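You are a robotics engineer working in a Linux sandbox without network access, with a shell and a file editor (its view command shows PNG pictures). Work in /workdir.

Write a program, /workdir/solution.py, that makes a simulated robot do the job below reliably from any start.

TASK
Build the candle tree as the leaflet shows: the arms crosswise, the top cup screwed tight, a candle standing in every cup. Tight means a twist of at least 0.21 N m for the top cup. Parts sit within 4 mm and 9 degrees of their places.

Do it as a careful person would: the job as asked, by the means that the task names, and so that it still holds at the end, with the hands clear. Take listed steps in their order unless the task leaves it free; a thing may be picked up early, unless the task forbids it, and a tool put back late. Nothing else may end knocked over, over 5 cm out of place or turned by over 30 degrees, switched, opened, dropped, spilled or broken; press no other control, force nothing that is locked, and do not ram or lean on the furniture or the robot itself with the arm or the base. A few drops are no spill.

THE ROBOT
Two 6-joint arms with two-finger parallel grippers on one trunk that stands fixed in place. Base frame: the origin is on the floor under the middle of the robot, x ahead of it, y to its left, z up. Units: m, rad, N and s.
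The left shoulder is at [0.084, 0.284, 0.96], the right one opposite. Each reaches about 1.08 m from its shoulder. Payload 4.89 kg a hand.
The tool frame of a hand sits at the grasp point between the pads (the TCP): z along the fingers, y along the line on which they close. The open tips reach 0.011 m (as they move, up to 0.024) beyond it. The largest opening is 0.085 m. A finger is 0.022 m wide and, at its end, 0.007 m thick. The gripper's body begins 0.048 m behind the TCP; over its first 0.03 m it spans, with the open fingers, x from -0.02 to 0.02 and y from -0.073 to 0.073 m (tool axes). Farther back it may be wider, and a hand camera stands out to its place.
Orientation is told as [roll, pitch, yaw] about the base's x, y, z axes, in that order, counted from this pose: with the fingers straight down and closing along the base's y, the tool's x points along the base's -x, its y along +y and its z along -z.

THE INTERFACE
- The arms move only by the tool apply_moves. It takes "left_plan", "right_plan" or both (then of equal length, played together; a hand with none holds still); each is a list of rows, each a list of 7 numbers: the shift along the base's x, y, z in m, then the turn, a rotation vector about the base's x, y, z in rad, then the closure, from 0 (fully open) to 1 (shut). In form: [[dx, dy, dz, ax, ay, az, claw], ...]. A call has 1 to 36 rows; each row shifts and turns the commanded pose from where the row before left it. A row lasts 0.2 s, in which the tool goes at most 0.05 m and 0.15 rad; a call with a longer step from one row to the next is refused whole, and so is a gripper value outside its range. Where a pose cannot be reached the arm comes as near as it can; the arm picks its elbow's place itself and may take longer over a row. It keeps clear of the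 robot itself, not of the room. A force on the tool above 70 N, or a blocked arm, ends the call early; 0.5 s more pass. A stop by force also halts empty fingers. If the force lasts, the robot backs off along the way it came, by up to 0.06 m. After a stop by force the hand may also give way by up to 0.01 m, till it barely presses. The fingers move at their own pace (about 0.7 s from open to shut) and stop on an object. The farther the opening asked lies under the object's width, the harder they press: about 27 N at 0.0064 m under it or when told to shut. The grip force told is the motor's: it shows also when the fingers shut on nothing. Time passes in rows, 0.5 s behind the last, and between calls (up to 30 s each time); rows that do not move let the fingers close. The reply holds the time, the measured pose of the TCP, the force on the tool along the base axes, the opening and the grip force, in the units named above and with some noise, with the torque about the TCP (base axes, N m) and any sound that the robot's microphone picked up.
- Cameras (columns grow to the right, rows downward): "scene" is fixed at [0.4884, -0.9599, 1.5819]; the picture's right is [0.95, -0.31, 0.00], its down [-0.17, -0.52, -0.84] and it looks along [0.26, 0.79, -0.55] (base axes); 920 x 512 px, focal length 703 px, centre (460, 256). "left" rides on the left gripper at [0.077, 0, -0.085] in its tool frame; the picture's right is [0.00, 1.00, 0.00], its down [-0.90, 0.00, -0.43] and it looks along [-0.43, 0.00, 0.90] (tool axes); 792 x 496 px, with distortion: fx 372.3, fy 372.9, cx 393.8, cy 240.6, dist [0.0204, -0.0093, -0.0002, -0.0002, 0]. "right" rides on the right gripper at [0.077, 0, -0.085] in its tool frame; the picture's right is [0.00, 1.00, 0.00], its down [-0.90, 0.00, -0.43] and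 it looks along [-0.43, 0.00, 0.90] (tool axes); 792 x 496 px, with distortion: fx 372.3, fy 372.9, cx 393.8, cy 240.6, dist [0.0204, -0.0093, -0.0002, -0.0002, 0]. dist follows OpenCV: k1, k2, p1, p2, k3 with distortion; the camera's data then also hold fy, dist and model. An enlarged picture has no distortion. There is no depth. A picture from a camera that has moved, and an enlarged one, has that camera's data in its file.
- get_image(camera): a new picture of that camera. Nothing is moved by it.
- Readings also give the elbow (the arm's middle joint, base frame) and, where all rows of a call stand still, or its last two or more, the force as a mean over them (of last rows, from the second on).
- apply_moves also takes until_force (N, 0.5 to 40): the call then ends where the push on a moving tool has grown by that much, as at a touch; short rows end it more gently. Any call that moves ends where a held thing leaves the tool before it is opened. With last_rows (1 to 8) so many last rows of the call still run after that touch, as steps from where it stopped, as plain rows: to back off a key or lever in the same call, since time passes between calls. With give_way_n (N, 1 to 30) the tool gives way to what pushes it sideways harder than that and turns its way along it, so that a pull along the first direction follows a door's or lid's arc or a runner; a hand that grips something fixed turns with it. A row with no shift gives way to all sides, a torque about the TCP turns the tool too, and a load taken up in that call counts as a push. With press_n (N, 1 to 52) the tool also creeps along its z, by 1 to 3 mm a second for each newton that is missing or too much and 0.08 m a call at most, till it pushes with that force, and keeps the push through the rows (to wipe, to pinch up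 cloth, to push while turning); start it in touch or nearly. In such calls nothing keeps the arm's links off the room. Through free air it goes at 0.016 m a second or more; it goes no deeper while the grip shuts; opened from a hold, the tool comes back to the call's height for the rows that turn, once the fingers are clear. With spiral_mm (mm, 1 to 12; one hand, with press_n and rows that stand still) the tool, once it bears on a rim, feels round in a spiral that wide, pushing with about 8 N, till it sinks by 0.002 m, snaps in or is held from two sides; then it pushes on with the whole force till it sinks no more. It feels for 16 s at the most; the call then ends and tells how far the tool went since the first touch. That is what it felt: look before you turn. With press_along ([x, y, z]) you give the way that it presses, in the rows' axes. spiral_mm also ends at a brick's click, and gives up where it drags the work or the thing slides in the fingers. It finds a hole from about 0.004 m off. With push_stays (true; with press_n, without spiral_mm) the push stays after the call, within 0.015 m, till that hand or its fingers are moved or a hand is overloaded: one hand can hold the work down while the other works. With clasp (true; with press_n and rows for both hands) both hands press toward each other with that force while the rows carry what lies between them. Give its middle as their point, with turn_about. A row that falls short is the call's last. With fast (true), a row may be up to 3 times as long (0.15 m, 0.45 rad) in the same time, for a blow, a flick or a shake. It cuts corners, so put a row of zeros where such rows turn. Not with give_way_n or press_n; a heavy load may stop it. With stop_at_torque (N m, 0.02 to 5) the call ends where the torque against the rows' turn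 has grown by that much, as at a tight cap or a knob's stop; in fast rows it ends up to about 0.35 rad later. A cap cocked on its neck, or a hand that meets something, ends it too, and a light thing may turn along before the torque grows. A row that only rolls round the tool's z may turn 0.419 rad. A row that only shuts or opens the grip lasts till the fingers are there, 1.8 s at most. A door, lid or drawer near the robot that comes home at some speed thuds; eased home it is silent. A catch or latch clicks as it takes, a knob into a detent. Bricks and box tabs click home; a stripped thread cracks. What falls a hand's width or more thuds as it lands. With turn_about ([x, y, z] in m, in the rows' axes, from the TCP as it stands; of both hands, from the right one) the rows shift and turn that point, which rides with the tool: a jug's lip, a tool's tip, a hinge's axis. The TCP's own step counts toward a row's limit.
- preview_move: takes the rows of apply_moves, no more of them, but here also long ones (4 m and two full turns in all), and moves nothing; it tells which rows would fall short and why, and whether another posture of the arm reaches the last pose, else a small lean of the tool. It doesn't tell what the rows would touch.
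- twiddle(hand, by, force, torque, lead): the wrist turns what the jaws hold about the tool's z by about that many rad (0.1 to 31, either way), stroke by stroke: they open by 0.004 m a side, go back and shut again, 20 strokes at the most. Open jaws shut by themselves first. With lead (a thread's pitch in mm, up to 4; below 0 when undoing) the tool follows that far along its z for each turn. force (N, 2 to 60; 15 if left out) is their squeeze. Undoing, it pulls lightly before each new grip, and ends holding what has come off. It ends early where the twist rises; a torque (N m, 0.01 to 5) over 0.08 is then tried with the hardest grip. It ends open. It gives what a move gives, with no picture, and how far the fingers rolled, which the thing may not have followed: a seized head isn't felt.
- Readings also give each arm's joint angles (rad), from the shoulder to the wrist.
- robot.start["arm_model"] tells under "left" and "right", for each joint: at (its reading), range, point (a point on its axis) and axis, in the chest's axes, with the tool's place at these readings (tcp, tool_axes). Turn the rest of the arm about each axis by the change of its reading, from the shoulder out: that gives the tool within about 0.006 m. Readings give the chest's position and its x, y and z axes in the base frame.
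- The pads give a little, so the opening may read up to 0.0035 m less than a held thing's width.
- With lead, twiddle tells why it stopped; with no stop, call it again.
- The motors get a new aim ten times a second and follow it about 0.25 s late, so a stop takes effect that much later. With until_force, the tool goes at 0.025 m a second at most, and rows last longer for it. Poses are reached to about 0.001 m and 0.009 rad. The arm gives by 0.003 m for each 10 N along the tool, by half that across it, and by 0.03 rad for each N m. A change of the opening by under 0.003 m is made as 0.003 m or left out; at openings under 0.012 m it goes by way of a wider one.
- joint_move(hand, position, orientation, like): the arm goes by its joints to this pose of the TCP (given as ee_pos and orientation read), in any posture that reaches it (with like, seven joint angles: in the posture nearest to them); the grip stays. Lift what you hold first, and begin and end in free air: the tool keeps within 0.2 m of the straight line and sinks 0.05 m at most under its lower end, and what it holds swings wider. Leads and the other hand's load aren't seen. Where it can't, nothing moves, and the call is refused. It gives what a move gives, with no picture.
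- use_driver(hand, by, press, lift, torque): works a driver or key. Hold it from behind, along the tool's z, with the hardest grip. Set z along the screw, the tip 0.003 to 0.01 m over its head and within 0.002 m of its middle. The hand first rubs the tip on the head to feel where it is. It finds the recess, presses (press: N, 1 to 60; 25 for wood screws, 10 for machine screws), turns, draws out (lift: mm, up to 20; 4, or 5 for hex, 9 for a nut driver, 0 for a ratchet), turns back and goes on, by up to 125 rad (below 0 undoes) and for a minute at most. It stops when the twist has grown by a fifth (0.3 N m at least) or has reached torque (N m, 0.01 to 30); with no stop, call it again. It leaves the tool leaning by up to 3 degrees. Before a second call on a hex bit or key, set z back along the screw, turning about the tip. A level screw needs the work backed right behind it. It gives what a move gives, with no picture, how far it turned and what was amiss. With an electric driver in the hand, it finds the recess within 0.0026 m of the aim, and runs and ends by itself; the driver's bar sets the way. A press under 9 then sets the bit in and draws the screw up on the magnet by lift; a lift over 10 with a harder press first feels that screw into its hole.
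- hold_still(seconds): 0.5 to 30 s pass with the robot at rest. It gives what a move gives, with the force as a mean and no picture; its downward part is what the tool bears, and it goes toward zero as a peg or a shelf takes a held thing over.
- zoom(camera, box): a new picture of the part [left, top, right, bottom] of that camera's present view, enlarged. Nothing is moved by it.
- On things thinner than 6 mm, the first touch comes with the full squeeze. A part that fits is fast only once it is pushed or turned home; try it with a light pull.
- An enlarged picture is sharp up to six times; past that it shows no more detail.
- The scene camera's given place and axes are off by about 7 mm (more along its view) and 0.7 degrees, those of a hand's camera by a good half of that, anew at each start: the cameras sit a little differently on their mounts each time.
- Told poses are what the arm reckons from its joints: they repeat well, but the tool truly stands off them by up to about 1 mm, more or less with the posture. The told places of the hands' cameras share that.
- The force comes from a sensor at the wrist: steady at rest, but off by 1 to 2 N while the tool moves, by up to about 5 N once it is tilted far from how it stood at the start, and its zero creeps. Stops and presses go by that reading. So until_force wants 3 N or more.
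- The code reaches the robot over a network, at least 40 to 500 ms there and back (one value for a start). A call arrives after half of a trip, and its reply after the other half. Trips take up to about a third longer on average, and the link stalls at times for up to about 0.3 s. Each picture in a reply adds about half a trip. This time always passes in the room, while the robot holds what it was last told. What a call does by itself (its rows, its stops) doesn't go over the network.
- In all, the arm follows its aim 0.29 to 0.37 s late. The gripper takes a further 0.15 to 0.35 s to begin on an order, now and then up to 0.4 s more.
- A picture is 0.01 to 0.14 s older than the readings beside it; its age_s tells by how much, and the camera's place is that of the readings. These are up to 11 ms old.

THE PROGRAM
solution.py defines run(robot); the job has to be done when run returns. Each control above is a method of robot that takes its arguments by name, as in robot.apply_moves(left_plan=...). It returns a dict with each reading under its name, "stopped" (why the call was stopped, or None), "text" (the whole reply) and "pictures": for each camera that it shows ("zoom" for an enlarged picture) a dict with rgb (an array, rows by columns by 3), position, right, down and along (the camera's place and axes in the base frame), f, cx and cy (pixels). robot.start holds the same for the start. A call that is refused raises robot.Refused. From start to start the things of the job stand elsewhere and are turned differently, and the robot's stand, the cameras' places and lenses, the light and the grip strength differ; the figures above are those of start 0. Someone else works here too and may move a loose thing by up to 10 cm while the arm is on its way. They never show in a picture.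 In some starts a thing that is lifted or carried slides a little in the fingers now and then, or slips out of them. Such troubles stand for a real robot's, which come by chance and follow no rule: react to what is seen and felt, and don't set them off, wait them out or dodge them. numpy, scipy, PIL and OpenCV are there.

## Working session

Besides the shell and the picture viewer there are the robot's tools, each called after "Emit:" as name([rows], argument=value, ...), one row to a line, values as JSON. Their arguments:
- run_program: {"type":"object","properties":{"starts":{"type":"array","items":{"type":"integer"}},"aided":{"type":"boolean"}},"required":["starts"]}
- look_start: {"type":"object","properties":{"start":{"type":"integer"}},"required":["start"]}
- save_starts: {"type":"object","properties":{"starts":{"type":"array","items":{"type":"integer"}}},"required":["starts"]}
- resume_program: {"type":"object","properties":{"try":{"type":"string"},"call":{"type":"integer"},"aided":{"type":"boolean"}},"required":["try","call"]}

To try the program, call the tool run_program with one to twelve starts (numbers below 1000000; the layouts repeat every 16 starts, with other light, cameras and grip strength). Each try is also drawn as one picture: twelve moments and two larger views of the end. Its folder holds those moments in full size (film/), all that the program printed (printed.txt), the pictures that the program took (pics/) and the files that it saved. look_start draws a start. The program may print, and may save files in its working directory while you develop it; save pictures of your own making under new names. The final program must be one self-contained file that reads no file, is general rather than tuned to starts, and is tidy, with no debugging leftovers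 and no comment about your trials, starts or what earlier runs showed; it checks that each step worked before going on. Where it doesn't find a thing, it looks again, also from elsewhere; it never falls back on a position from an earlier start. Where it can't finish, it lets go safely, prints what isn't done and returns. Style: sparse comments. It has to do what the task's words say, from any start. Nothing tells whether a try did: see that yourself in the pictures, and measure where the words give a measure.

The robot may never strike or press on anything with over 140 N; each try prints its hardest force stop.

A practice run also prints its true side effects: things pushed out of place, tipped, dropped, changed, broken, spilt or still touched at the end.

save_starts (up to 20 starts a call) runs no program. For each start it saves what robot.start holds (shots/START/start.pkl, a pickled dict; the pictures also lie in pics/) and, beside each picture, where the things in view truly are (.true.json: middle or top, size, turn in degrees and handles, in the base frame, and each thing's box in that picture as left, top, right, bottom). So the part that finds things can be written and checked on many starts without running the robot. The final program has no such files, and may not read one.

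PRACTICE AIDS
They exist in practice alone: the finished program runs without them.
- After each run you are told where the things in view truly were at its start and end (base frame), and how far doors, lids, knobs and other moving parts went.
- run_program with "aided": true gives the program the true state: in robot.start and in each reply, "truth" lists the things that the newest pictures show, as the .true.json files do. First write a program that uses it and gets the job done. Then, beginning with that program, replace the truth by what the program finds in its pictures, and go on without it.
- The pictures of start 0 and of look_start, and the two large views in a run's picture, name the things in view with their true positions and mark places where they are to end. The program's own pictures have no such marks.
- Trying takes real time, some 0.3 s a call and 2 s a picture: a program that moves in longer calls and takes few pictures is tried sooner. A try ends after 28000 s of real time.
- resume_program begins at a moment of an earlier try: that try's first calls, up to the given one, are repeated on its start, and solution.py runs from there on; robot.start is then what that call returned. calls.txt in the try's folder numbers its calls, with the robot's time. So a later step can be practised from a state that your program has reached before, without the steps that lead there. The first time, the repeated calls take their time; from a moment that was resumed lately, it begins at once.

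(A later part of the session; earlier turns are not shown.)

```bash
cd /workdir && wc -l dev/*.py && cat dev/p1_geometry.py dev/p2_hand.py
```

```text
     8 dev/build.py
    19 dev/cal.py
   274 dev/core.py
    14 dev/load.py
     9 dev/log.py
     7 dev/meas.py
    40 dev/mini.py
    72 dev/off.py
   167 dev/p1_geometry.py
   220 dev/p2_hand.py
   208 dev/p3_sight.py
    70 dev/p4_fit.py
   163 dev/p5_find.py
   225 dev/p6_plan.py
   488 dev/p7_job.py
    64 dev/p8_dev.py
    43 dev/replay.py
    17 dev/stats.py
    12 dev/sub.py
    79 dev/t_phys.py
    21 dev/t_screw.py
    31 dev/t_survey.py
  2251 total
"""Builds the candle tree: bead, long arm, bead, medium arm, bead, short arm, top cup, seven candles."""
import contextlib
import dataclasses
import functools
import itertools

import cv2
import numpy as np
from numpy.linalg import inv, norm
from scipy.spatial.transform import Rotation

X, Y, Z = np.eye(3)
DEG = np.pi / 180

# Sizes of the parts. Each part's origin is the middle of its underside, an arm runs along its x.
DOME, SQUARE_TOP, ROD_TOP = 0.032, 0.147, 0.165
BEAD_HEIGHT, BEAD_RADIUS = 0.028, 0.0165
ARM_THICK, CUP_RIM = 0.012, 0.027
SPAN = {'long arm': 0.115, 'medium arm': 0.088, 'short arm': 0.060}
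TOP_CUP_HEIGHT, TOP_CUP_FLOOR = 0.035, 0.020
CANDLE_HEIGHT, RACK_FLOOR, RACK_TOP = 0.084, 0.006, 0.024
STACK = ['bead', 'long arm', 'bead', 'medium arm', 'bead', 'short arm', 'top cup']
HEIGHT = {'bead': BEAD_HEIGHT, 'top cup': TOP_CUP_HEIGHT, 'candle': CANDLE_HEIGHT, **dict.fromkeys(SPAN, ARM_THICK)}
WIDTH = {'bead': 0.032, 'top cup': 0.0316, 'candle': 0.02, 'foot': 0.008}  # where the fingers take it
THREAD, PITCH = 0.0065, 0.001  # how far the top cup is screwed down, in all and by one turn
FIRST_TURN = 4.8  # rad, in one grip, to start it on its thread
TIGHT = 0.3  # N m, with a margin over the 0.21 asked for
HOVER = 0.05  # height from which a hand comes down on a thing
AMPLE = 0.049  # score of a pose with all the room and reach that is wanted


class Trouble(Exception):
    """A step did not work; it may be tried again after a new look."""


class Slip(Trouble):
    def __init__(self, hand, thing):
        super().__init__(f'the {thing.kind} slipped out of the {hand.name} hand')
        self.hand, self.thing = hand, thing


def unit(v):
    return v / norm(v, axis=-1, keepdims=True)


def frame(p=(0, 0, 0), turn=(0, 0, 0)):
    """Poses as 4 x 4 matrices, from places and rotation vectors (one or many)."""
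    p, turn = np.broadcast_arrays(np.asarray(p, float), np.asarray(turn, float))
    T = np.zeros(p.shape[:-1] + (4, 4))
    T[..., :3, :3] = Rotation.from_rotvec(turn.reshape(-1, 3).copy()).as_matrix().reshape(p.shape[:-1] + (3, 3))
    T[..., :3, 3] = p
    T[..., 3, 3] = 1
    return T


def spin(angle):
    return frame(turn=np.multiply.outer(angle, Z))


def raised(T, height):
    return frame(np.multiply.outer(height, Z)) @ T


def apply(T, points):
    return points @ np.swapaxes(T[..., :3, :3], -1, -2) + T[..., None, :3, 3]


def turn_between(A, B):
    return Rotation.from_matrix(B[:3, :3] @ A[:3, :3].T).as_rotvec()


def heading(T):
    return np.arctan2(T[1, 0], T[0, 0])


def lean(T):
    return np.arccos(np.clip(T[2, 2], -1, 1))


def flat_distance(A, B):
    return norm(A[..., :2, 3] - B[..., :2, 3], axis=-1)


def pointing(p, yaw=0.0, tilt=0.0):
    """Tool pose with the fingers leaning from straight down toward yaw."""
    return frame(p) @ spin(yaw) @ frame(turn=np.multiply.outer(np.pi - np.asarray(tilt), Y))


def block(x, low, high, half_x=0.0, half_y=0.0, radius=0.0):
    return frame([x, 0, (low + high) / 2]), np.array([half_x, half_y, (high - low) / 2, radius])


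def arm_blocks(span):
    return [block(0, 0, ARM_THICK, span, 0.01), block(0, 0, ARM_THICK, 0.013, 0, 0.014),
            block(span, 0, CUP_RIM, radius=0.0145), block(-span, 0, CUP_RIM, radius=0.0145)]


BLOCKS = {
    'foot': [block(0, 0, 0.02, radius=0.06), block(0, 0, 0.027, radius=0.028), block(0, 0, ROD_TOP, radius=0.005)],
    'bead': [block(0, 0.005, 0.023, radius=BEAD_RADIUS), block(0, 0, BEAD_HEIGHT, radius=0.011)],
    'top cup': [block(0, 0, TOP_CUP_HEIGHT, radius=0.016)],
    'candle': [block(0, 0, 0.078, radius=0.01), block(0, 0, 0.092, radius=0.003)],
    'obstacle': [block(0, 0, 0.03, radius=0.04)],
    'rack': [block(0, 0, RACK_TOP, 0.115, 0.058)],
    'leaflet': [(frame(turn=-27 * DEG * X) @ frame([0, 0.05, 0.15]), np.array([0.213, 0.053, 0.153, 0]))],
    **{kind: arm_blocks(span) for kind, span in SPAN.items()},
}


class Thing:
    """A part at a place in the frame of its base: another part, a hand, or the room (None)."""

    def __init__(self, kind, place):
        self.kind, self.place, self.base = kind, place, None

    @property
    def T(self):
        return self.base.T @ self.place if self.base else self.place

    def put(self, T, base=None):
        self.base, self.place = base, inv(base.T) @ T if base else T

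    @property
    def middle(self):
        return (self.T @ BLOCKS[self.kind][0][0])[:3, 3]

    def solids(self):
        return [(self.T @ T, size) for T, size in BLOCKS[self.kind]]


def over(thing, T):
    return (thing.T - T)[2, 3]


def carries(base, thing):
    return thing is base or isinstance(thing.base, Thing) and carries(base, thing.base)


def solids_of(things):
    return [solid for thing in things for solid in thing.solids()]


def distance_to(solids, points, limit=0.1):
    """Signed distance from points to the nearest solid, up to the limit."""
    flat = points.reshape(-1, 3)
    best = np.full(len(flat), limit)
    for T, size in solids:
        q = np.abs(flat @ T[:3, :3] - T[:3, 3] @ T[:3, :3]) - size[:3]
        near = np.flatnonzero(np.maximum(np.maximum(q[:, 0], q[:, 1]) - size[3], q[:, 2]) < best)
        x, y, z = q[near].T
        side = np.hypot(np.maximum(x, 0), np.maximum(y, 0)) + np.minimum(np.maximum(x, y), 0) - size[3]
        d = np.hypot(np.maximum(side, 0), np.maximum(z, 0)) + np.minimum(np.maximum(side, z), 0)
        best[near] = np.minimum(best[near], d)
    return best.reshape(points.shape[:-1])


def part_balls(kind):
    """Balls (x, y, z, radius) that cover a part."""
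    if kind in SPAN:
        span = SPAN[kind]
        return np.array([[x, 0, 0.01, 0.014] for x in np.linspace(-span, span, 15)]
                        + [[x, 0, 0.014, 0.018] for x in (-span, span)])
    if kind == 'foot':
        return np.array([[r * np.cos(a), r * np.sin(a), 0.011, 0.011] for r in (0.025, 0.05) for a in np.arange(16) * np.pi / 8])
    if kind == 'candle':
        return np.array([[0, 0, z, 0.012] for z in np.linspace(0.008, 0.078, 7)])
    return np.array([[0, 0, 0.014, 0.017] if kind == 'bead' else [0, 0, 0.0175, 0.022]])


UPPER_ARM, FOREARM, WRIST_SIDE, WRIST_LINK, HAND_LENGTH = 0.425, 0.392, 0.134, 0.1, 0.242
FULL_GAP, MAX_ROLL = 0.085, 2.88


def tip_reach(gap):
    return np.sqrt(0.0567 ** 2 - (gap / 2 - 0.0054) ** 2) - 0.0327


def finger_balls(gap):
    y, tip = gap / 2, tip_reach(gap)
    one = [[x, y + 0.0035, tip - z, 0.004] for x in (-0.0075, 0, 0.0075) for z in (0.0038, 0.012, 0.022, 0.033)]
    one += [[x, y + 0.008, tip - z, 0.0065] for x in (-0.003, 0.003) for z in (0.013, 0.024)]
    one += [[x, y + out, tip - 0.046, 0.011] for x in (-0.009, 0.009) for out in (0.009, 0.02)]
    knuckle, joint = np.array([0, y + 0.022, tip - 0.046]), np.array([0, 0.055 + y / 5, -0.066 - y / 2])
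    one += [[*(knuckle + share * (joint - knuckle)), 0.015] for share in (0.35, 0.7, 1)]
    return np.array(one + [[x, -y, z, r] for x, y, z, r in one])


BODY_BALLS = np.array(
    [[x, y, -0.056, 0.008] for x in (-0.012, 0, 0.012) for y in (-0.014, 0, 0.014)]
    + [[0, y, z, 0.021] for y in (-0.022, 0, 0.022) for z in (-0.072, -0.088)]
    + [[0.031 * np.cos(a), 0.031 * np.sin(a), -0.104, 0.01] for a in np.arange(12) * np.pi / 6]
    + [[0, 0, z, 0.046] for z in (-0.13, -0.155, -0.18)] + [[0, 0, z, 0.055] for z in (-0.21, -0.24, -0.27)]
    + [[x, y, z, 0.008] for y in (-0.008, 0.008) for x, z in ((0.091, -0.1), (0.075, -0.108), (0.071, -0.094), (0.087, -0.086))]
    + [[0.081, 0, -0.097, 0.016], [0.055, 0, -0.114, 0.012]]
    + [[-0.047, y, z, 0.008] for y in (-0.009, 0, 0.009) for z in (-0.085, -0.097, -0.109)] + [[-0.037, 0, -0.088, 0.011]])


class Hand:
    def __init__(self, robot, name):
        self.robot, self.name = robot, name
        self.side = 1 if name == 'left' else -1
        self.update(robot.start)
        self.shoulder = np.add(robot.start['arm_model'][name]['point'][0], robot.start['chest position'])
        self.aim = self.T
        self.claw = 1 - min(self.gap / FULL_GAP, 1)
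        self.held = self.width = None  # the part in the fingers, and the gap that it leaves
        self.guard = {}  # once it has bumped into something, it feels its way
        self.mount = np.eye(4)  # correction of the camera's told pose
        self.camera = inv(self.T) @ camera_pose(robot.start['pictures'][name])
        self.wood = None  # the table's colour in its pictures
        self.home = pointing([0.42, 0.42 * self.side, 1.05])

    def read(self, key):
        return np.asarray(self.state[f'{self.name}_{key}'], float)

    def update(self, state):
        self.state = state
        self.T = frame(self.read('ee_pos'), Rotation.from_euler('xyz', self.read('orientation')).as_rotvec()) @ pointing([0, 0, 0])
        self.gap = float(self.read('finger_gap'))

    @property
    def balls(self):
        """Balls that cover the fingers and their load, in the tool's frame."""
        load = part_balls(self.held.kind) if self.held else np.zeros((0, 4))
        return np.vstack([finger_balls(self.gap), np.c_[apply(self.held.place if self.held else np.eye(4), load[:, :3]), load[:, 3]]])

    def wrist(self, tcp, z):
        """Wrist centre, the arm plane's normal and the direction of the wrist's last link."""
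        centre = tcp - HAND_LENGTH * z
        d = centre - self.shoulder
        swing = np.arctan2(d[:, 1], d[:, 0]) + self.side * np.arcsin(np.minimum(WRIST_SIDE / np.hypot(d[:, 0], d[:, 1]), 1))
        normal = np.stack([-np.sin(swing), np.cos(swing), 0 * swing], 1)
        return centre, normal, unit(np.cross(z, normal))

    def posture(self, T):
        """For tool poses: the spare reach, the wrist's roll and balls that cover the arm."""
        z = T[:, :3, 2]
        centre, normal, link = self.wrist(T[:, :3, 3], z)
        roll = np.arctan2((np.cross(link, T[:, :3, 0]) * z).sum(1), -(link * T[:, :3, 0]).sum(1))
        inner = centre - WRIST_LINK * link
        end = inner + self.side * WRIST_SIDE * normal
        length = norm(end - self.shoulder, axis=1, keepdims=True)
        along = (end - self.shoulder) / length
        part = (length ** 2 + UPPER_ARM ** 2 - FOREARM ** 2) / (2 * length)
        elbow = self.shoulder + part * along + np.sqrt(np.maximum(UPPER_ARM ** 2 - part ** 2, 0)) * np.cross(along, normal)
        balls = [inner + s * link for s in (-0.025, 0, 0.035, 0.07)]
        balls += [inner + s * self.side * normal for s in (0.04, 0.08, 0.12, 0.16)]
        balls += [end + s * (elbow - end) for s in np.linspace(0.1, 0.8, 7)]
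        spare = np.minimum(UPPER_ARM + FOREARM - 0.004 - length[:, 0], length[:, 0] - 0.3)
        spare[(np.abs(roll) > MAX_ROLL) | (np.abs((z * normal).sum(1)) > 0.85)] = -1
        return spare, roll, np.stack(balls, 1)

    def room(self, T, balls, solids, table):
        """For tool poses: the clearance of some balls (fingers, load) and that of the rest of the arm."""
        links = self.posture(T)[2]
        fingers = (distance_to(solids, apply(T, balls[:, :3])) - balls[:, 3]).min(1)
        points = np.concatenate([apply(T, BODY_BALLS[:, :3]), links], 1)
        radii = np.r_[BODY_BALLS[:, 3], np.full(links.shape[1], 0.056)]
        return fingers, (np.minimum(distance_to(solids, points), points[..., 2] - table) - radii).min(1)

    def between(self, A, B, step=0.02):
        """Poses on the straight way from A to B, with the wrist rolling inside its range."""
        rolls = self.posture(np.array([A, B]))[1]
        turn = abs(rolls[1] - rolls[0]) + norm(A[:3, 2] - B[:3, 2])
        count = int(max(norm(B[:3, 3] - A[:3, 3]) / step, turn / 0.1)) + 1
        s = np.linspace(0, 1, count + 1)[1:, None]
        T = frame(A[:3, 3] + s * (B[:3, 3] - A[:3, 3]))
        z = unit(A[:3, 2] + s * (B[:3, 2] - A[:3, 2]))
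        link = self.wrist(T[:, :3, 3], z)[2]
        roll = rolls[0] + s * (rolls[1] - rolls[0])
        x = np.sin(roll) * np.cross(z, link) - np.cos(roll) * link
        T[:, :3, :3] = np.stack([x, np.cross(z, x), z], 2)
        return T

    def route(self, goal, solids, table, room):
        """A short way to the goal by two via poses, with so much room (less near its ends), or None."""
        balls = self.balls
        solids = solids + [(frame((table - 0.5) * Z), np.array([3, 3, 0.515, 0]))]
        ends = np.array([self.aim, goal])
        slack = np.minimum(*self.room(ends, balls, solids, table)) - 0.002
        least = min(self.posture(ends)[0].min() - 0.002, 0)

        def clear(A, B):
            T = self.between(A, B, 0.015)
            needed = (slack + room / 0.09 * norm(T[:, None, :3, 3] - ends[:, :3, 3], axis=2)).min(1)
            return (self.posture(T)[0] > least).all() and \
                (np.minimum(*self.room(T, balls, solids, table)) >= np.minimum(needed, room)).all()

        shifts = np.array([[back, aside, up] for back in (0, -0.06, -0.14, -0.25) for aside in (0, -0.12, 0.12, -0.24, 0.24)
                           for up in (0, 0.03, 0.06, 0.1, 0.14, 0.19, 0.25)])
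        outs, ins = (frame(shifts @ spin(np.arctan2(*(T[1::-1, 3] - self.shoulder[1::-1])))[:3, :3].T) @ T for T in ends)
        legs = norm(shifts, axis=1)
        length = 1.2 * (legs[:, None] + legs) + norm(outs[:, None, :3, 3] - ins[:, :3, 3], axis=2)
        leaves = functools.cache(lambda i: clear(self.aim, outs[i]))
        arrives = functools.cache(lambda j: clear(ins[j], goal))
        pairs = zip(*np.unravel_index(np.argsort(length, axis=None), length.shape))
        for i, j in itertools.islice(((i, j) for i, j in pairs if leaves(i) and arrives(j)), 1500):
            if clear(outs[i], ins[j]):
                return [outs[i], ins[j], goal]
        return None

    def call(self, control, **options):
        self.update(getattr(self.robot, control)(**options))
        if self.held and (self.gap < self.width - 0.006 or 'left the tool' in (self.state['stopped'] or '')):
            thing, self.held, self.aim = self.held, None, self.T
            raise Slip(self, thing)
        return self.state['stopped']

    def follow(self, poses, **options):
        """Moves through the poses; returns why it stopped early, if it did."""
        rows = []
        for T in poses:
            shift, turn = T[:3, 3] - self.aim[:3, 3], turn_between(self.aim, T)
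            count = int(max(norm(shift) / 0.045, norm(turn) / 0.14)) + 1
            rows += [[*(shift / count).tolist(), *(turn / count).tolist(), float(self.claw)]] * count
            self.aim = T
        for first in range(0, len(rows), 36):
            stopped = self.call('apply_moves', **{f'{self.name}_plan': rows[first:first + 36]}, **options)
            if stopped:
                self.aim = self.T
                return stopped
        return None

    def slide(self, goal, step=0.02, **options):
        return self.follow([*self.between(self.aim, goal, step), goal], **options)

    def lift(self, height):
        if self.slide(raised(self.aim, height), 0.01):
            raise Trouble(self.state['stopped'])

    def travel(self, goal, solids, table):
        vias = self.route(goal, solids, table, 0.018) or self.route(goal, solids, table, 0.005)
        if not vias:
            raise Trouble(f'no clear way for the {self.name} hand')
        poses = [self.aim]
        for via in vias:
            if not np.allclose(via, poses[-1]):
                poses += [*self.between(poses[-1], via, 0.025 if self.held else 0.04), via]
        stopped = self.follow(poses[1:] + [goal] * 3, **self.guard)
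        if stopped:
            self.guard = {'until_force': 12}
            raise Trouble(stopped)
        self.aim = self.T

    def settle(self, goal, tolerance=0.0008):
        """Brings the measured pose to the goal, in free air."""
        for _ in range(3):
            self.aim = self.T
            if norm(goal[:3, 3] - self.aim[:3, 3]) < tolerance and norm(turn_between(self.aim, goal)) < 0.006:
                break
            stopped = self.follow([*self.between(self.aim, goal, 0.01)] + [goal] * 3)
            if stopped:
                raise Trouble(stopped)
        self.aim = self.T

    def open(self, gap):
        self.claw = 1 - gap / FULL_GAP
        return self.follow([self.aim])

    def press(self, push, rows, **options):
        self.follow([self.aim] * rows, press_n=push, press_along=[0, 0, -1], **options)
        self.aim = self.T

    def sticks(self, height):
        """Draws the held part up with a light pull; tells whether it stays put instead."""
        stopped = self.slide(raised(self.aim, height), 0.002, until_force=5)
        if stopped:
            self.follow([raised(self.aim, -0.001)])
        return bool(stopped)

    def twist(self, angle):
        """Rolls the tool a little; returns the torque about the vertical."""
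        self.follow([self.aim @ spin(angle)])
        return self.read('ft_torque')[2]

    def see(self):
        picture = self.robot.get_image(camera=self.name)['pictures'][self.name]
        note('      settled by', (camera_pose(picture) @ inv(self.camera) - self.T)[:3, 3] * 1000)  #dev
        self.aim = self.T = camera_pose(picture) @ inv(self.camera)
        return View(picture, self)

    def zoom(self, view, point):
        """The surroundings of a point in the present view, three times enlarged."""
        whole = np.array(view.rgb.shape[1::-1])
        corner = np.clip(view.project(point) - whole / 6, 0, whole - whole // 3).astype(int)
        box = [*corner.tolist(), *(corner + whole // 3).tolist()]
        return View(self.robot.zoom(camera=self.name, box=box)['pictures']['zoom'], self)
```

```bash
cd /workdir && cat dev/p7_job.py
```

```text
KIT = {'leaflet': 1, 'long arm': 1, 'medium arm': 1, 'short arm': 1, 'candle': 7, 'top cup': 1, 'bead': 3}
SCAN = [(0.74, 0.46), (0.96, 0.46), (0.96, 0.12), (0.74, 0.12), (0.74, -0.38), (0.96, -0.35), (0.88, -0.06)]


class Job:
    def __init__(self, robot):
        self.troubles = Trouble, robot.Refused
        self.hands = [Hand(robot, 'left'), Hand(robot, 'right')]
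        self.table = Table()
        self.things = []  # all that is known, but for what a hand holds
        self.steps = leaflet_steps(0)
        self.calibrated = self.tight = self.checked = False

    @property
    def foot(self):
        return first('foot', self.things)

    @property
    def tree(self):
        return [thing for thing in self.things if carries(self.foot, thing)]

    @property
    def near_hand(self):
        return self.hands[int(self.foot.T[1, 3] < 0)]

    def undone(self):
        def done(step):
            return any(t.kind == step.kind and t.base and t.base.kind == step.on and norm((t.place - step.place)[:3, 3]) < 0.01
                       for t in self.things)
        return [step for step in self.steps if not done(step)]

    def missing(self):
        counts = {kind: count - sum(t.kind == kind for t in self.things) for kind, count in KIT.items()}
        return {kind: count for kind, count in counts.items() if count > 0}

    # Getting about

    def park(self, hand):
        if flat_distance(hand.aim, hand.home) > 0.01:
            hand.travel(hand.home, solids_of(self.things), self.table.height)

    def go(self, hand, goal):
        self.park(self.hands[hand is self.hands[0]])
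        hand.travel(goal, solids_of(self.things), self.table.height)

    def first_clear(self, hand, poses, room):
        poses = np.array(poses)
        clear = np.minimum(*hand.room(poses, hand.balls, solids_of(self.things), self.table.height)) > room
        return next(iter(poses[clear & (hand.posture(poses)[0] > 0.002)]), None)

    # Looking

    def look_at(self, hand, point, distance, roll=0.0, tilt=0):
        """A view of a point, or none if the camera can't be brought there."""
        toward = np.arctan2(*(point - hand.shoulder)[1::-1])
        poses = []
        for more_tilt, farther in itertools.product((0, 8, 16, 24, 32, 40), (0, 0.04, 0.08)):
            T = pointing([0, 0, 0], toward, (tilt + more_tilt) * DEG) @ spin(roll)
            poses.append(frame(point - apply(T @ hand.camera, (distance + farther) * Z[None])[0]) @ T)
        pose = self.first_clear(hand, [T for T in poses if T[2, 3] > self.table.height + 0.17] or poses, 0.025)
        if pose is None:
            return []
        self.go(hand, pose)
        return [hand.see()]

    def scan(self, roll):
        return [view for x, y in SCAN
                for view in self.look_at(self.hands[y < 0], np.array([x, y, self.table.height]), 0.43, roll, -10)]

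    def circle_foot(self, hands):
        """Views of the foot from several sides, and enlarged ones of its rod."""
        views, zooms = [], []
        for hand, (roll, tilt) in itertools.product(hands, ((-1.6, 0), (0, 25), (1.6, 0))):
            for view in self.look_at(hand, self.foot.T[:3, 3] + 0.08 * Z, 0.25, roll, tilt):
                views.append(view)
                zooms += [hand.zoom(view, self.foot.T[:3, 3] + 0.1 * Z)] if roll else []
        return views, zooms

    def circle_tree(self):
        return [view for roll in (-1, 0, 1) for view in self.look_at(self.near_hand, self.foot.T[:3, 3] + 0.13 * Z, 0.3, roll, 10)]

    def calibrate(self, views):
        """Finds the table's height, the foot and the other things, and how the cameras sit on their mounts."""
        for hand in self.hands:
            hand.wood = np.median(np.concatenate([v.tints()[v.uncovered([]) > 0][::20] for v in views if v.hand is hand]), 0)
        mounts = [Unknown(hand, 'mount', hand.mount, spread(0.004, 0.008)) for hand in self.hands]
        plan = Map(views, [], Table(), 0.005)
        height = max(np.arange(0.6, 0.9, 0.01), key=lambda h: plan.colour_scores('foot', frame(h * Z))[0].max())
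        self.things = [Thing('foot', T) for T in plan.matches('foot', frame(height * Z), 1)]
        if not self.things or fit(views, [resting(self.foot, turn=0.001, height=0.02)], 0.015, shared=mounts)[0] < SEEN:
            raise Trouble('the foot is not in sight')
        self.table.height = self.foot.T[2, 3]
        self.table.find_edges(views, self.foot)
        self.things += find('leaflet', views, self.things, self.table, rests('leaflet'))
        near, zooms = self.circle_foot(self.hands[::-1])
        views = views + near
        shared = mounts + [Unknown(view, 'error', view.error, spread(0.0003, 0.0007)) for view in views]
        if fit(views, [resting(self.foot, turn=0.001, height=0.01)], 0.012, shared=mounts)[0] < SEEN:
            raise Trouble('the foot has moved')
        self.foot.put(frame(self.foot.T[:3, 3], rod_turn(zooms, self.foot) * Z))
        fit(views, [resting(self.foot, turn=0.001, height=0.01)], 0.003, shared=shared)
        self.table.height = self.foot.T[2, 3]
        self.find_missing(views)
        parts = [resting(t, turn=0.001 if t is self.foot else 0.1) for t in self.things if t.kind in ('foot', *HEIGHT)]
        fit(views, parts, 0.002, self.things, shared, level=0.005)
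        self.table.height = self.foot.T[2, 3]
        self.calibrated = True
        note('calibrated', self.table.height, self.table.low, self.table.high, [np.r_[h.mount[:3, 3], turn_between(np.eye(4), h.mount)] * 1000 for h in self.hands])  #dev

    def find_missing(self, views):
        for kind, count in self.missing().items():
            if kind == 'candle':
                self.find_racked(views, count)
            if kind in self.missing() and (kind != 'candle' or first('rack', self.things)):
                self.things += find(kind, views, self.things, self.table, rests(kind), self.missing()[kind])

    def find_racked(self, views, count):
        """The rack is told by the candles that stand in it."""
        others = [t for t in self.things if t.kind != 'rack']
        ways = [IN_RACK] + rests('candle') * (len(others) < len(self.things))
        self.things += [t for t in find('candle', views, others, self.table, ways, count) if racked(t, self.table)]
        feet = np.array([t.T[:3, 3] for t in self.things if racked(t, self.table)])
        rack = [t for t in self.things if t.kind == 'rack']
        if len(feet) == KIT['candle'] or len(feet) and distance_to(solids_of(rack), feet).max() > 0:
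            middle, (length, width), turn = cv2.minAreaRect(np.float32(feet[:, :2]))
            self.things = [t for t in self.things if t not in rack]
            self.things.append(Thing('rack', frame([*middle, self.table.height], (turn + 90 * (length < width)) * DEG * Z)))

    def sight_tree(self, views, turn=0.003):
        """Corrects the places of the foot and of what it bears; returns how well each was seen."""
        parts = [resting(t, 0.003, turn) if t is self.foot else resting(t, 0.0005, 0.05 if t.kind in SPAN else 0.001)
                 for t in self.tree]
        support = dict(zip(self.tree, fit(views, parts, 0.003, self.things)))
        note('  tree', [(t.kind, round(q, 2), (u.change[:3] * 1000).round(1).tolist(), round(u.change[5] / DEG, 1)) for (t, q), u in zip(support.items(), parts) if q])  #dev
        return support

    def sight_turn(self, views, most=90):
        """Finds how far the tree has turned, by its arms."""
        def match(T):
            arms = [Thing(t.kind, T @ t.place) for t in self.tree if t.kind in SPAN]
            return sum(fit(views, [resting(arm, 0.001, 0.02) for arm in arms], 0.004))

        self.foot.put(max(self.foot.T @ spin(np.arange(-most, most, 5) * DEG), key=match))
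        return self.sight_tree(views, 0.1)

    def find_foot(self, views):
        """Finds the foot again after it was moved; its turn is told by the arms, or else by the rod."""
        foot = self.foot
        plan = Map(views, [t for t in self.things if t.kind in ('rack', 'leaflet')], self.table, 0.0025)
        for T in plan.matches('foot', frame(self.table.height * Z), 1):
            foot.put(frame(T[:3, 3], heading(foot.T) * Z))
        fit(views, [resting(foot, turn=0.001)], 0.01, self.things)
        near, zooms = self.circle_foot([self.near_hand])
        fit(near, [resting(foot, turn=0.001)], 0.003, self.things)
        if first('long arm', self.tree):
            self.sight_turn(near)
        else:
            foot.put(foot.T @ spin((rod_turn(zooms, foot) - heading(foot.T) + np.pi / 4) % (np.pi / 2) - np.pi / 4))
        if self.sight_tree(near)[foot] < SEEN:
            raise Trouble('the foot is not in sight')

    def inspect_tree(self):
        """Notes from near by which cups have their candles, and whether a lost part has dropped into its place."""
        views = self.circle_tree()
        support = self.sight_tree(views)
        self.things = [t for t in self.things if t.kind != 'candle' or support.get(t, 1) > SEEN]
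        for step in [step for i, step in enumerate(self.undone()) if i == 0 or step.kind == 'candle']:
            if step.kind in self.missing() and step.kind != 'top cup' and first(step.on, self.tree):
                thing = step.fulfilled(self.tree)
                seen, = fit(views, [resting(thing, 0.0005, 0.05)], 0.002, self.things)
                note('  adopt', step.kind, round(seen, 2))  #dev
                self.things += [thing] if seen > SEEN else []
        return support

    def take_stock(self, views):
        """Forgets what is no longer where it was, and looks for it."""
        support = self.sight_tree(views)
        if support[self.foot] < SEEN or support.get(first('long arm', self.tree), 1) < SEEN:
            self.find_foot(views)
        loose = [t for t in self.things if t.base is None and t.kind in HEIGHT]
        if loose:
            support = dict(zip(loose, fit(views, [resting(t, 0.002, 0.03) for t in loose], 0.002, self.things)))
            note('  stock', [(t.kind, round(q, 2)) for t, q in support.items()])  #dev
            self.things = [t for t in self.things if support.get(t, 1) > SEEN]
        self.find_missing(views)
        if self.missing() or first('candle', self.tree):
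            self.inspect_tree()
            self.find_missing(views)

    def look_around(self, roll):
        views = self.scan(roll)
        if self.calibrated:
            self.take_stock(views)
        else:
            self.calibrate(views)
        if self.missing():
            self.find_missing(views + self.scan(1.2 if roll <= 0 else -1.2))
        audit_all(self)  #dev

    def sight_loose(self, hand, thing):
        unknown = resting(thing, 0.003, 0.001 if thing is self.foot else 0.05)
        support, = fit([hand.see()], [unknown], 0.003, self.things)
        note('  loose', thing.kind, round(support, 2), unknown.change[:3] * 1000, round(unknown.change[5] / DEG, 1), audit(thing))  #dev
        if support < SEEN:
            raise Trouble(f'the {thing.kind} is not where it was')

    def sight_held(self, hand, view, knocked=False):
        """Measures how the part lies in the fingers: it may have slid along the pads, and tilted if it was knocked."""
        thing, before, results = hand.held, hand.held.place, []
        sigma = spread([0.001, 0.0004, 0.001], [0.004, 0.03 if knocked else 0.006, 0.01])
        for x, z in itertools.product((0, -0.003, 0.003), repeat=2):
            thing.place = frame([x, 0, z]) @ before
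            support, = fit([view], [Unknown(thing, 'place', hand.T @ frame(0.01 * Z), sigma)], 0.002, self.things)
            results.append((support - 0.03 * bool(results), thing.place))
            if results[0][0] > 0.7:
                break
        support, thing.place = max(results, key=lambda result: result[0])
        note('  held', thing.kind, round(support, 2), (thing.place - before)[:3, 3] * 1000, turn_between(before, thing.place) / DEG, audit(thing))  #dev

    # Handling

    def take(self, transfer):
        hand, thing = transfer.hand, transfer.thing
        note('take', thing.kind, hand.name, round(transfer.score, 3), 'tilt', round(180 - lean(transfer.grip) / DEG), transfer.opening, transfer.width, transfer.source[:3, 3], 'relay' * (transfer.spot is not None))  #dev
        thing.put(transfer.source)
        hand.open(transfer.opening)
        self.go(hand, raised(thing.T @ inv(transfer.grip), HOVER))
        self.sight_loose(hand, thing)
        try:
            hand.settle(raised(thing.T @ inv(transfer.grip), HOVER), 0.0015)
            hand.slide(thing.T @ inv(transfer.grip), 0.005, until_force=6)
            self.sight_loose(hand, thing)
            if norm((hand.T - thing.T @ inv(transfer.grip))[:3, 3]) > 0.004:
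                raise Trouble(f'the fingers could not get around the {thing.kind}')
            hand.settle(thing.T @ inv(transfer.grip), 0.001)
            hand.open(0)
            if abs(hand.gap - transfer.width) > 0.004:
                raise Trouble(f'the fingers did not close on the {thing.kind}')
        except Trouble:
            hand.open(transfer.opening)
            hand.lift(HOVER)
            raise
        self.things.remove(thing)
        height = max((0.035, 0.025), key=lambda h: min(clearance(thing.kind, raised(thing.T, h), self.things), 0.005))
        thing.put(thing.T, hand)
        thing.place[1, 3] = transfer.grip[1, 3]
        hand.held, hand.width = thing, hand.gap
        hand.lift(height)

    def lower(self, hand, goal):
        """Lowers the held part till it touches; returns how far it is then above the goal."""
        hand.slide(raised(hand.aim, -over(hand.held, goal) - 0.003), 0.003, until_force=4)
        note('  lower', round(over(hand.held, goal) * 1000, 1), (hand.held.T - goal)[:2, 3] * 1000)  #dev
        return over(hand.held, goal)

    def seat(self, hand, goal):
        """Lowers the held part over the rod or into a cup, easing it in where it catches; tells whether it got there."""
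        push, entered = (5, 0.0125) if hand.held.kind == 'candle' else (7, 0.005)
        for _ in range(4):
            before = over(hand.held, goal)
            if self.lower(hand, goal) > 0.003:
                hand.press(push, 8, give_way_n=1)
                note('  pressed', round(over(hand.held, goal) * 1000, 1), (hand.held.T - goal)[:2, 3] * 1000)  #dev
            if over(hand.held, goal) > entered:
                hand.press(push, 2, spiral_mm=4)
                note('  spiral', round(over(hand.held, goal) * 1000, 1), (hand.held.T - goal)[:2, 3] * 1000)  #dev
            if not 0.003 < over(hand.held, goal) < before - 0.001:
                break
        return over(hand.held, goal) < (0.004 if hand.held.kind == 'top cup' else 0.007)

    def let_go(self, hand, opening, rise, T, base=None):
        thing, hand.held = hand.held, None
        thing.put(T, base)
        self.things.append(thing)
        hand.open(opening)
        hand.lift(max(rise, HOVER))

    def set_down(self, hand, spots):
        """Puts the held part on the first of the spots that the hand can get to."""
        thing = hand.held
        for spot in spots:
            _, goal, opening = best_pose(hand, alike(spot, thing.kind), thing.place, hand.width, 0, solids_of(self.things), self.table)
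            if goal is not None:
                break
        else:
            raise Trouble(f'no place to put the {thing.kind} down')
        self.go(hand, raised(goal @ inv(thing.place), 0.03))
        if thing.kind != 'foot':
            self.sight_held(hand, hand.see())
        hand.settle(raised(goal @ inv(thing.place), 0.02))
        if self.lower(hand, goal) > 0.009:
            hand.lift(0.03)
            self.things.append(Thing('obstacle', goal))
            raise Trouble(f'something is under the {thing.kind}')
        self.let_go(hand, opening, 0, goal)
        self.sight_loose(hand, thing)

    def mount(self, hand, step):
        """Brings the held part to its place on the tree."""
        thing, base = hand.held, first(step.on, self.things)
        goals = alike(base.T @ step.place, step.kind)
        if step.kind == 'top cup':
            goals = goals[np.abs(hand.posture(goals @ inv(thing.place))[1] + 2.3) < 0.3]
        _, goal, opening = best_pose(hand, goals, thing.place, hand.width, step.rise, solids_of(self.things), self.table)
        if goal is None:
            raise Trouble(f'the {step.kind} lies badly in the fingers')
        place = inv(base.T) @ goal
        if not any(self.insert(hand, step, base, place @ spin(turn * DEG), turn != 0) for turn in (0, 4, -4)):
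            raise Trouble(f'the {step.kind} does not go to its place')
        if step.kind == 'top cup':
            self.screw(hand, base.T @ place)
            support = self.sight_turn([hand.see()], 45)[thing]
        else:
            self.let_go(hand, opening, step.rise, base.T @ place, base)
            support = self.sight_tree([hand.see()])[thing]
        note('  placed', round(support, 2), audit(thing))  #dev
        if support < SEEN and not (step.kind == 'top cup' and self.tight):
            self.things.remove(thing)
            raise Trouble(f'the {step.kind} is not seen in its place')

    def insert(self, hand, step, base, place, again):
        """Lines the held part up over its place and lowers it; if it doesn't go in, lifts it off again."""
        thing = hand.held

        def above(height):
            return raised(base.T @ place @ inv(thing.place), step.rise + height)

        beside = self.first_clear(hand, [above(up) @ frame(side * Y) for up in (0.008, 0.025) for side in (0.035, -0.035)], 0.006)
        views = []
        for pose in [above(0.004)] if beside is None else [beside, above(0.004)]:
            self.go(hand, pose)
            views.append(hand.see())
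            self.sight_held(hand, views[-1], again)
            if self.sight_tree(views)[base] < SEEN:
                raise Trouble(f'the {base.kind} is not where it was')
        note('  base', audit(base))  #dev
        hand.settle(above(0))
        if step.kind == 'top cup':
            if self.seat(hand, raised(base.T @ place, THREAD)):
                return self.engage(hand)
        elif self.seat(hand, base.T @ place):
            return True
        return hand.sticks(max((above(0.004) - hand.T)[2, 3], 0.012))

    def engage(self, hand):
        """Turns the top cup onto its thread under a light push; tells whether it then withstands a light pull."""
        hand.follow(hand.aim @ spin(np.linspace(0.1, FIRST_TURN, 36)), press_n=6)
        hand.aim = hand.T
        holds = hand.sticks(0.018)
        note('  engage', holds, hand.read('force'))  #dev
        if not holds:
            hand.follow(hand.aim @ spin(np.linspace(-0.1, -FIRST_TURN, 36)))
        return holds

    def screw(self, hand, T):
        """Runs the top cup down to just short of its seat and tightens it."""
        cup, hand.held = hand.held, None
        cup.put(T, self.foot)
        self.things.append(cup)
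        turn = 2 * np.pi * THREAD / PITCH - FIRST_TURN
        for _ in range(8):
            stopped = hand.call('twiddle', hand=hand.name, by=min(turn, 31) if turn > 0.3 else 12, force=15, lead=1000 * PITCH)
            hand.aim, turn = hand.T, turn - hand.state['fingers rolled']
            if (stopped or turn <= 0.3) and self.tighten(hand):
                self.tight = True
                break
        hand.lift(HOVER)

    def tighten(self, hand):
        """Turns the top cup till the wrist feels enough twist, pushing down so that the foot doesn't turn along."""
        hand.open(WIDTH['top cup'] + 0.012)
        start = hand.aim @ spin(-1 - hand.posture(hand.aim[None])[1][0])
        hand.slide(raised(start, 0.004))
        unloaded = np.mean([hand.twist(0) for _ in range(4)])
        hand.open(0)
        hand.follow([raised(start, -0.003)] * 3)
        torques = [0, 0]
        if hand.follow(hand.aim @ spin(np.arange(1, 37) * 0.06), stop_at_torque=0.12):
            hand.follow([raised(hand.aim, (start - hand.aim)[2, 3] + 0.002)] * 0)
            while len(torques) < 26 and min(torques[-2:]) < TIGHT:
                torques.append(hand.twist(np.clip((TIGHT - torques[-1]) / 5, 0.012, 0.04)) - unloaded)
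                note('    ', torques[-1], hand.read('force'), heading(hand.T) / DEG, twisted(hand))  #dev
        note('  torques', np.array(torques), unloaded, hand.read('force'))  #dev
        hand.follow([raised(hand.aim, 0.006)])
        hand.open(WIDTH['top cup'] + 0.012)
        hand.aim = hand.T
        hand.follow([raised(hand.aim, (start - hand.aim)[2, 3])])
        return min(torques[-2:]) >= TIGHT

    # The job

    def bring(self, transfer, spot=None):
        if transfer is None:
            raise Trouble('the foot cannot be brought within reach')
        self.take(transfer)
        self.set_down(transfer.hand, [transfer.spot if spot is None else spot])

    def site_foot(self):
        """Moves the foot, if need be, to where the whole tree is within reach."""
        foot = self.foot
        site, quarter = choose_site(self.hands, foot, self.things, self.table)
        note('site', (site - foot.T)[:2, 3], quarter, heading(foot.T) / DEG)  #dev
        if flat_distance(site, foot.T) > 0.01:
            for thing in in_the_way(site, self.things):
                self.bring(set_aside(self.hands, thing, site, self.things, self.table))
            self.bring(plan(self.hands, foot, alike(site, 'foot'), 0, self.things, self.table), site)
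            foot.put(frame(foot.T[:3, 3], heading(site) * Z))
        self.steps = leaflet_steps(quarter)

    def do(self, step):
        goal = first(step.on, self.things).T @ step.place
        transfer = choose(self.hands, step.kind, goal, step.rise, self.things, self.table)
        if transfer is None:
            raise Trouble(f'no {step.kind} can be brought to its place')
        if transfer.spot is None:
            self.take(transfer)
            self.mount(transfer.hand, step)
        else:
            self.bring(transfer)

    def check(self):
        support = self.inspect_tree()
        if self.undone() or min(support[t] for t in support if t.kind in SPAN) < SEEN:
            raise Trouble('a part is not seen in its place')
        self.checked = True

    def empty(self, hand):
        if hand.held:
            self.set_down(hand, itertools.islice(free_spots(self.hands, hand.held, self.things, self.table), 30))

    def back_off(self, trouble):
        """Frees the fingers after a slip, and takes the hands straight up as far as there is room."""
        if isinstance(trouble, Slip):
            trouble.hand.open(trouble.hand.width + 0.008)
            if trouble.thing.kind == 'foot':
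                T = trouble.thing.T
                trouble.thing.put(frame([*T[:2, 3], self.table.height], heading(T) * Z))
                self.things.append(trouble.thing)
        for hand in self.hands:
            way = raised(hand.aim, np.arange(0.01, self.table.height + 0.22 - hand.aim[2, 3], 0.01))
            hand.follow(list(itertools.takewhile(lambda T: self.first_clear(hand, [T], -0.002) is not None, way)))

    def work(self):
        """Does the steps; after a trouble it takes a new look and goes on, as long as that gets it further."""
        tries, left = 0, len(self.steps)
        while tries < 5 and not self.checked:
            try:
                for hand in self.hands:
                    self.empty(hand)
                self.look_around((0, 0, 0.7, -0.7, 0)[tries])
                if len(self.tree) == 1:
                    self.site_foot()
                while self.undone():
                    self.do(self.undone()[0])
                self.check()
            except self.troubles as trouble:
                print(f'Trouble: {trouble}')
                note('TROUBLE', trouble)  #dev
                with contextlib.suppress(*self.troubles):
                    self.back_off(trouble)
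                tries, left = 1 if len(self.undone()) < left else tries + 1, min(left, len(self.undone()))

    def leave(self):
        for hand in self.hands:
            with contextlib.suppress(*self.troubles):
                self.empty(hand)
            with contextlib.suppress(*self.troubles):
                if hand.held:
                    self.lower(hand, frame(self.table.height * Z))
                    self.let_go(hand, hand.width + 0.01, 0, hand.held.T)
                self.park(hand)

    def report(self):
        for step in self.undone():
            print(f'Not done: {step.kind} on the {step.on}')
        if not self.tight:
            print('Not done: screwing the top cup tight')
        print('The candle tree is built.' if self.checked and self.tight else 'The candle tree is not finished.')


def run(robot):
    robot = Recorder(robot)  #dev
    job = Job(robot)
    job.work()
    job.leave()
    job.report()
```

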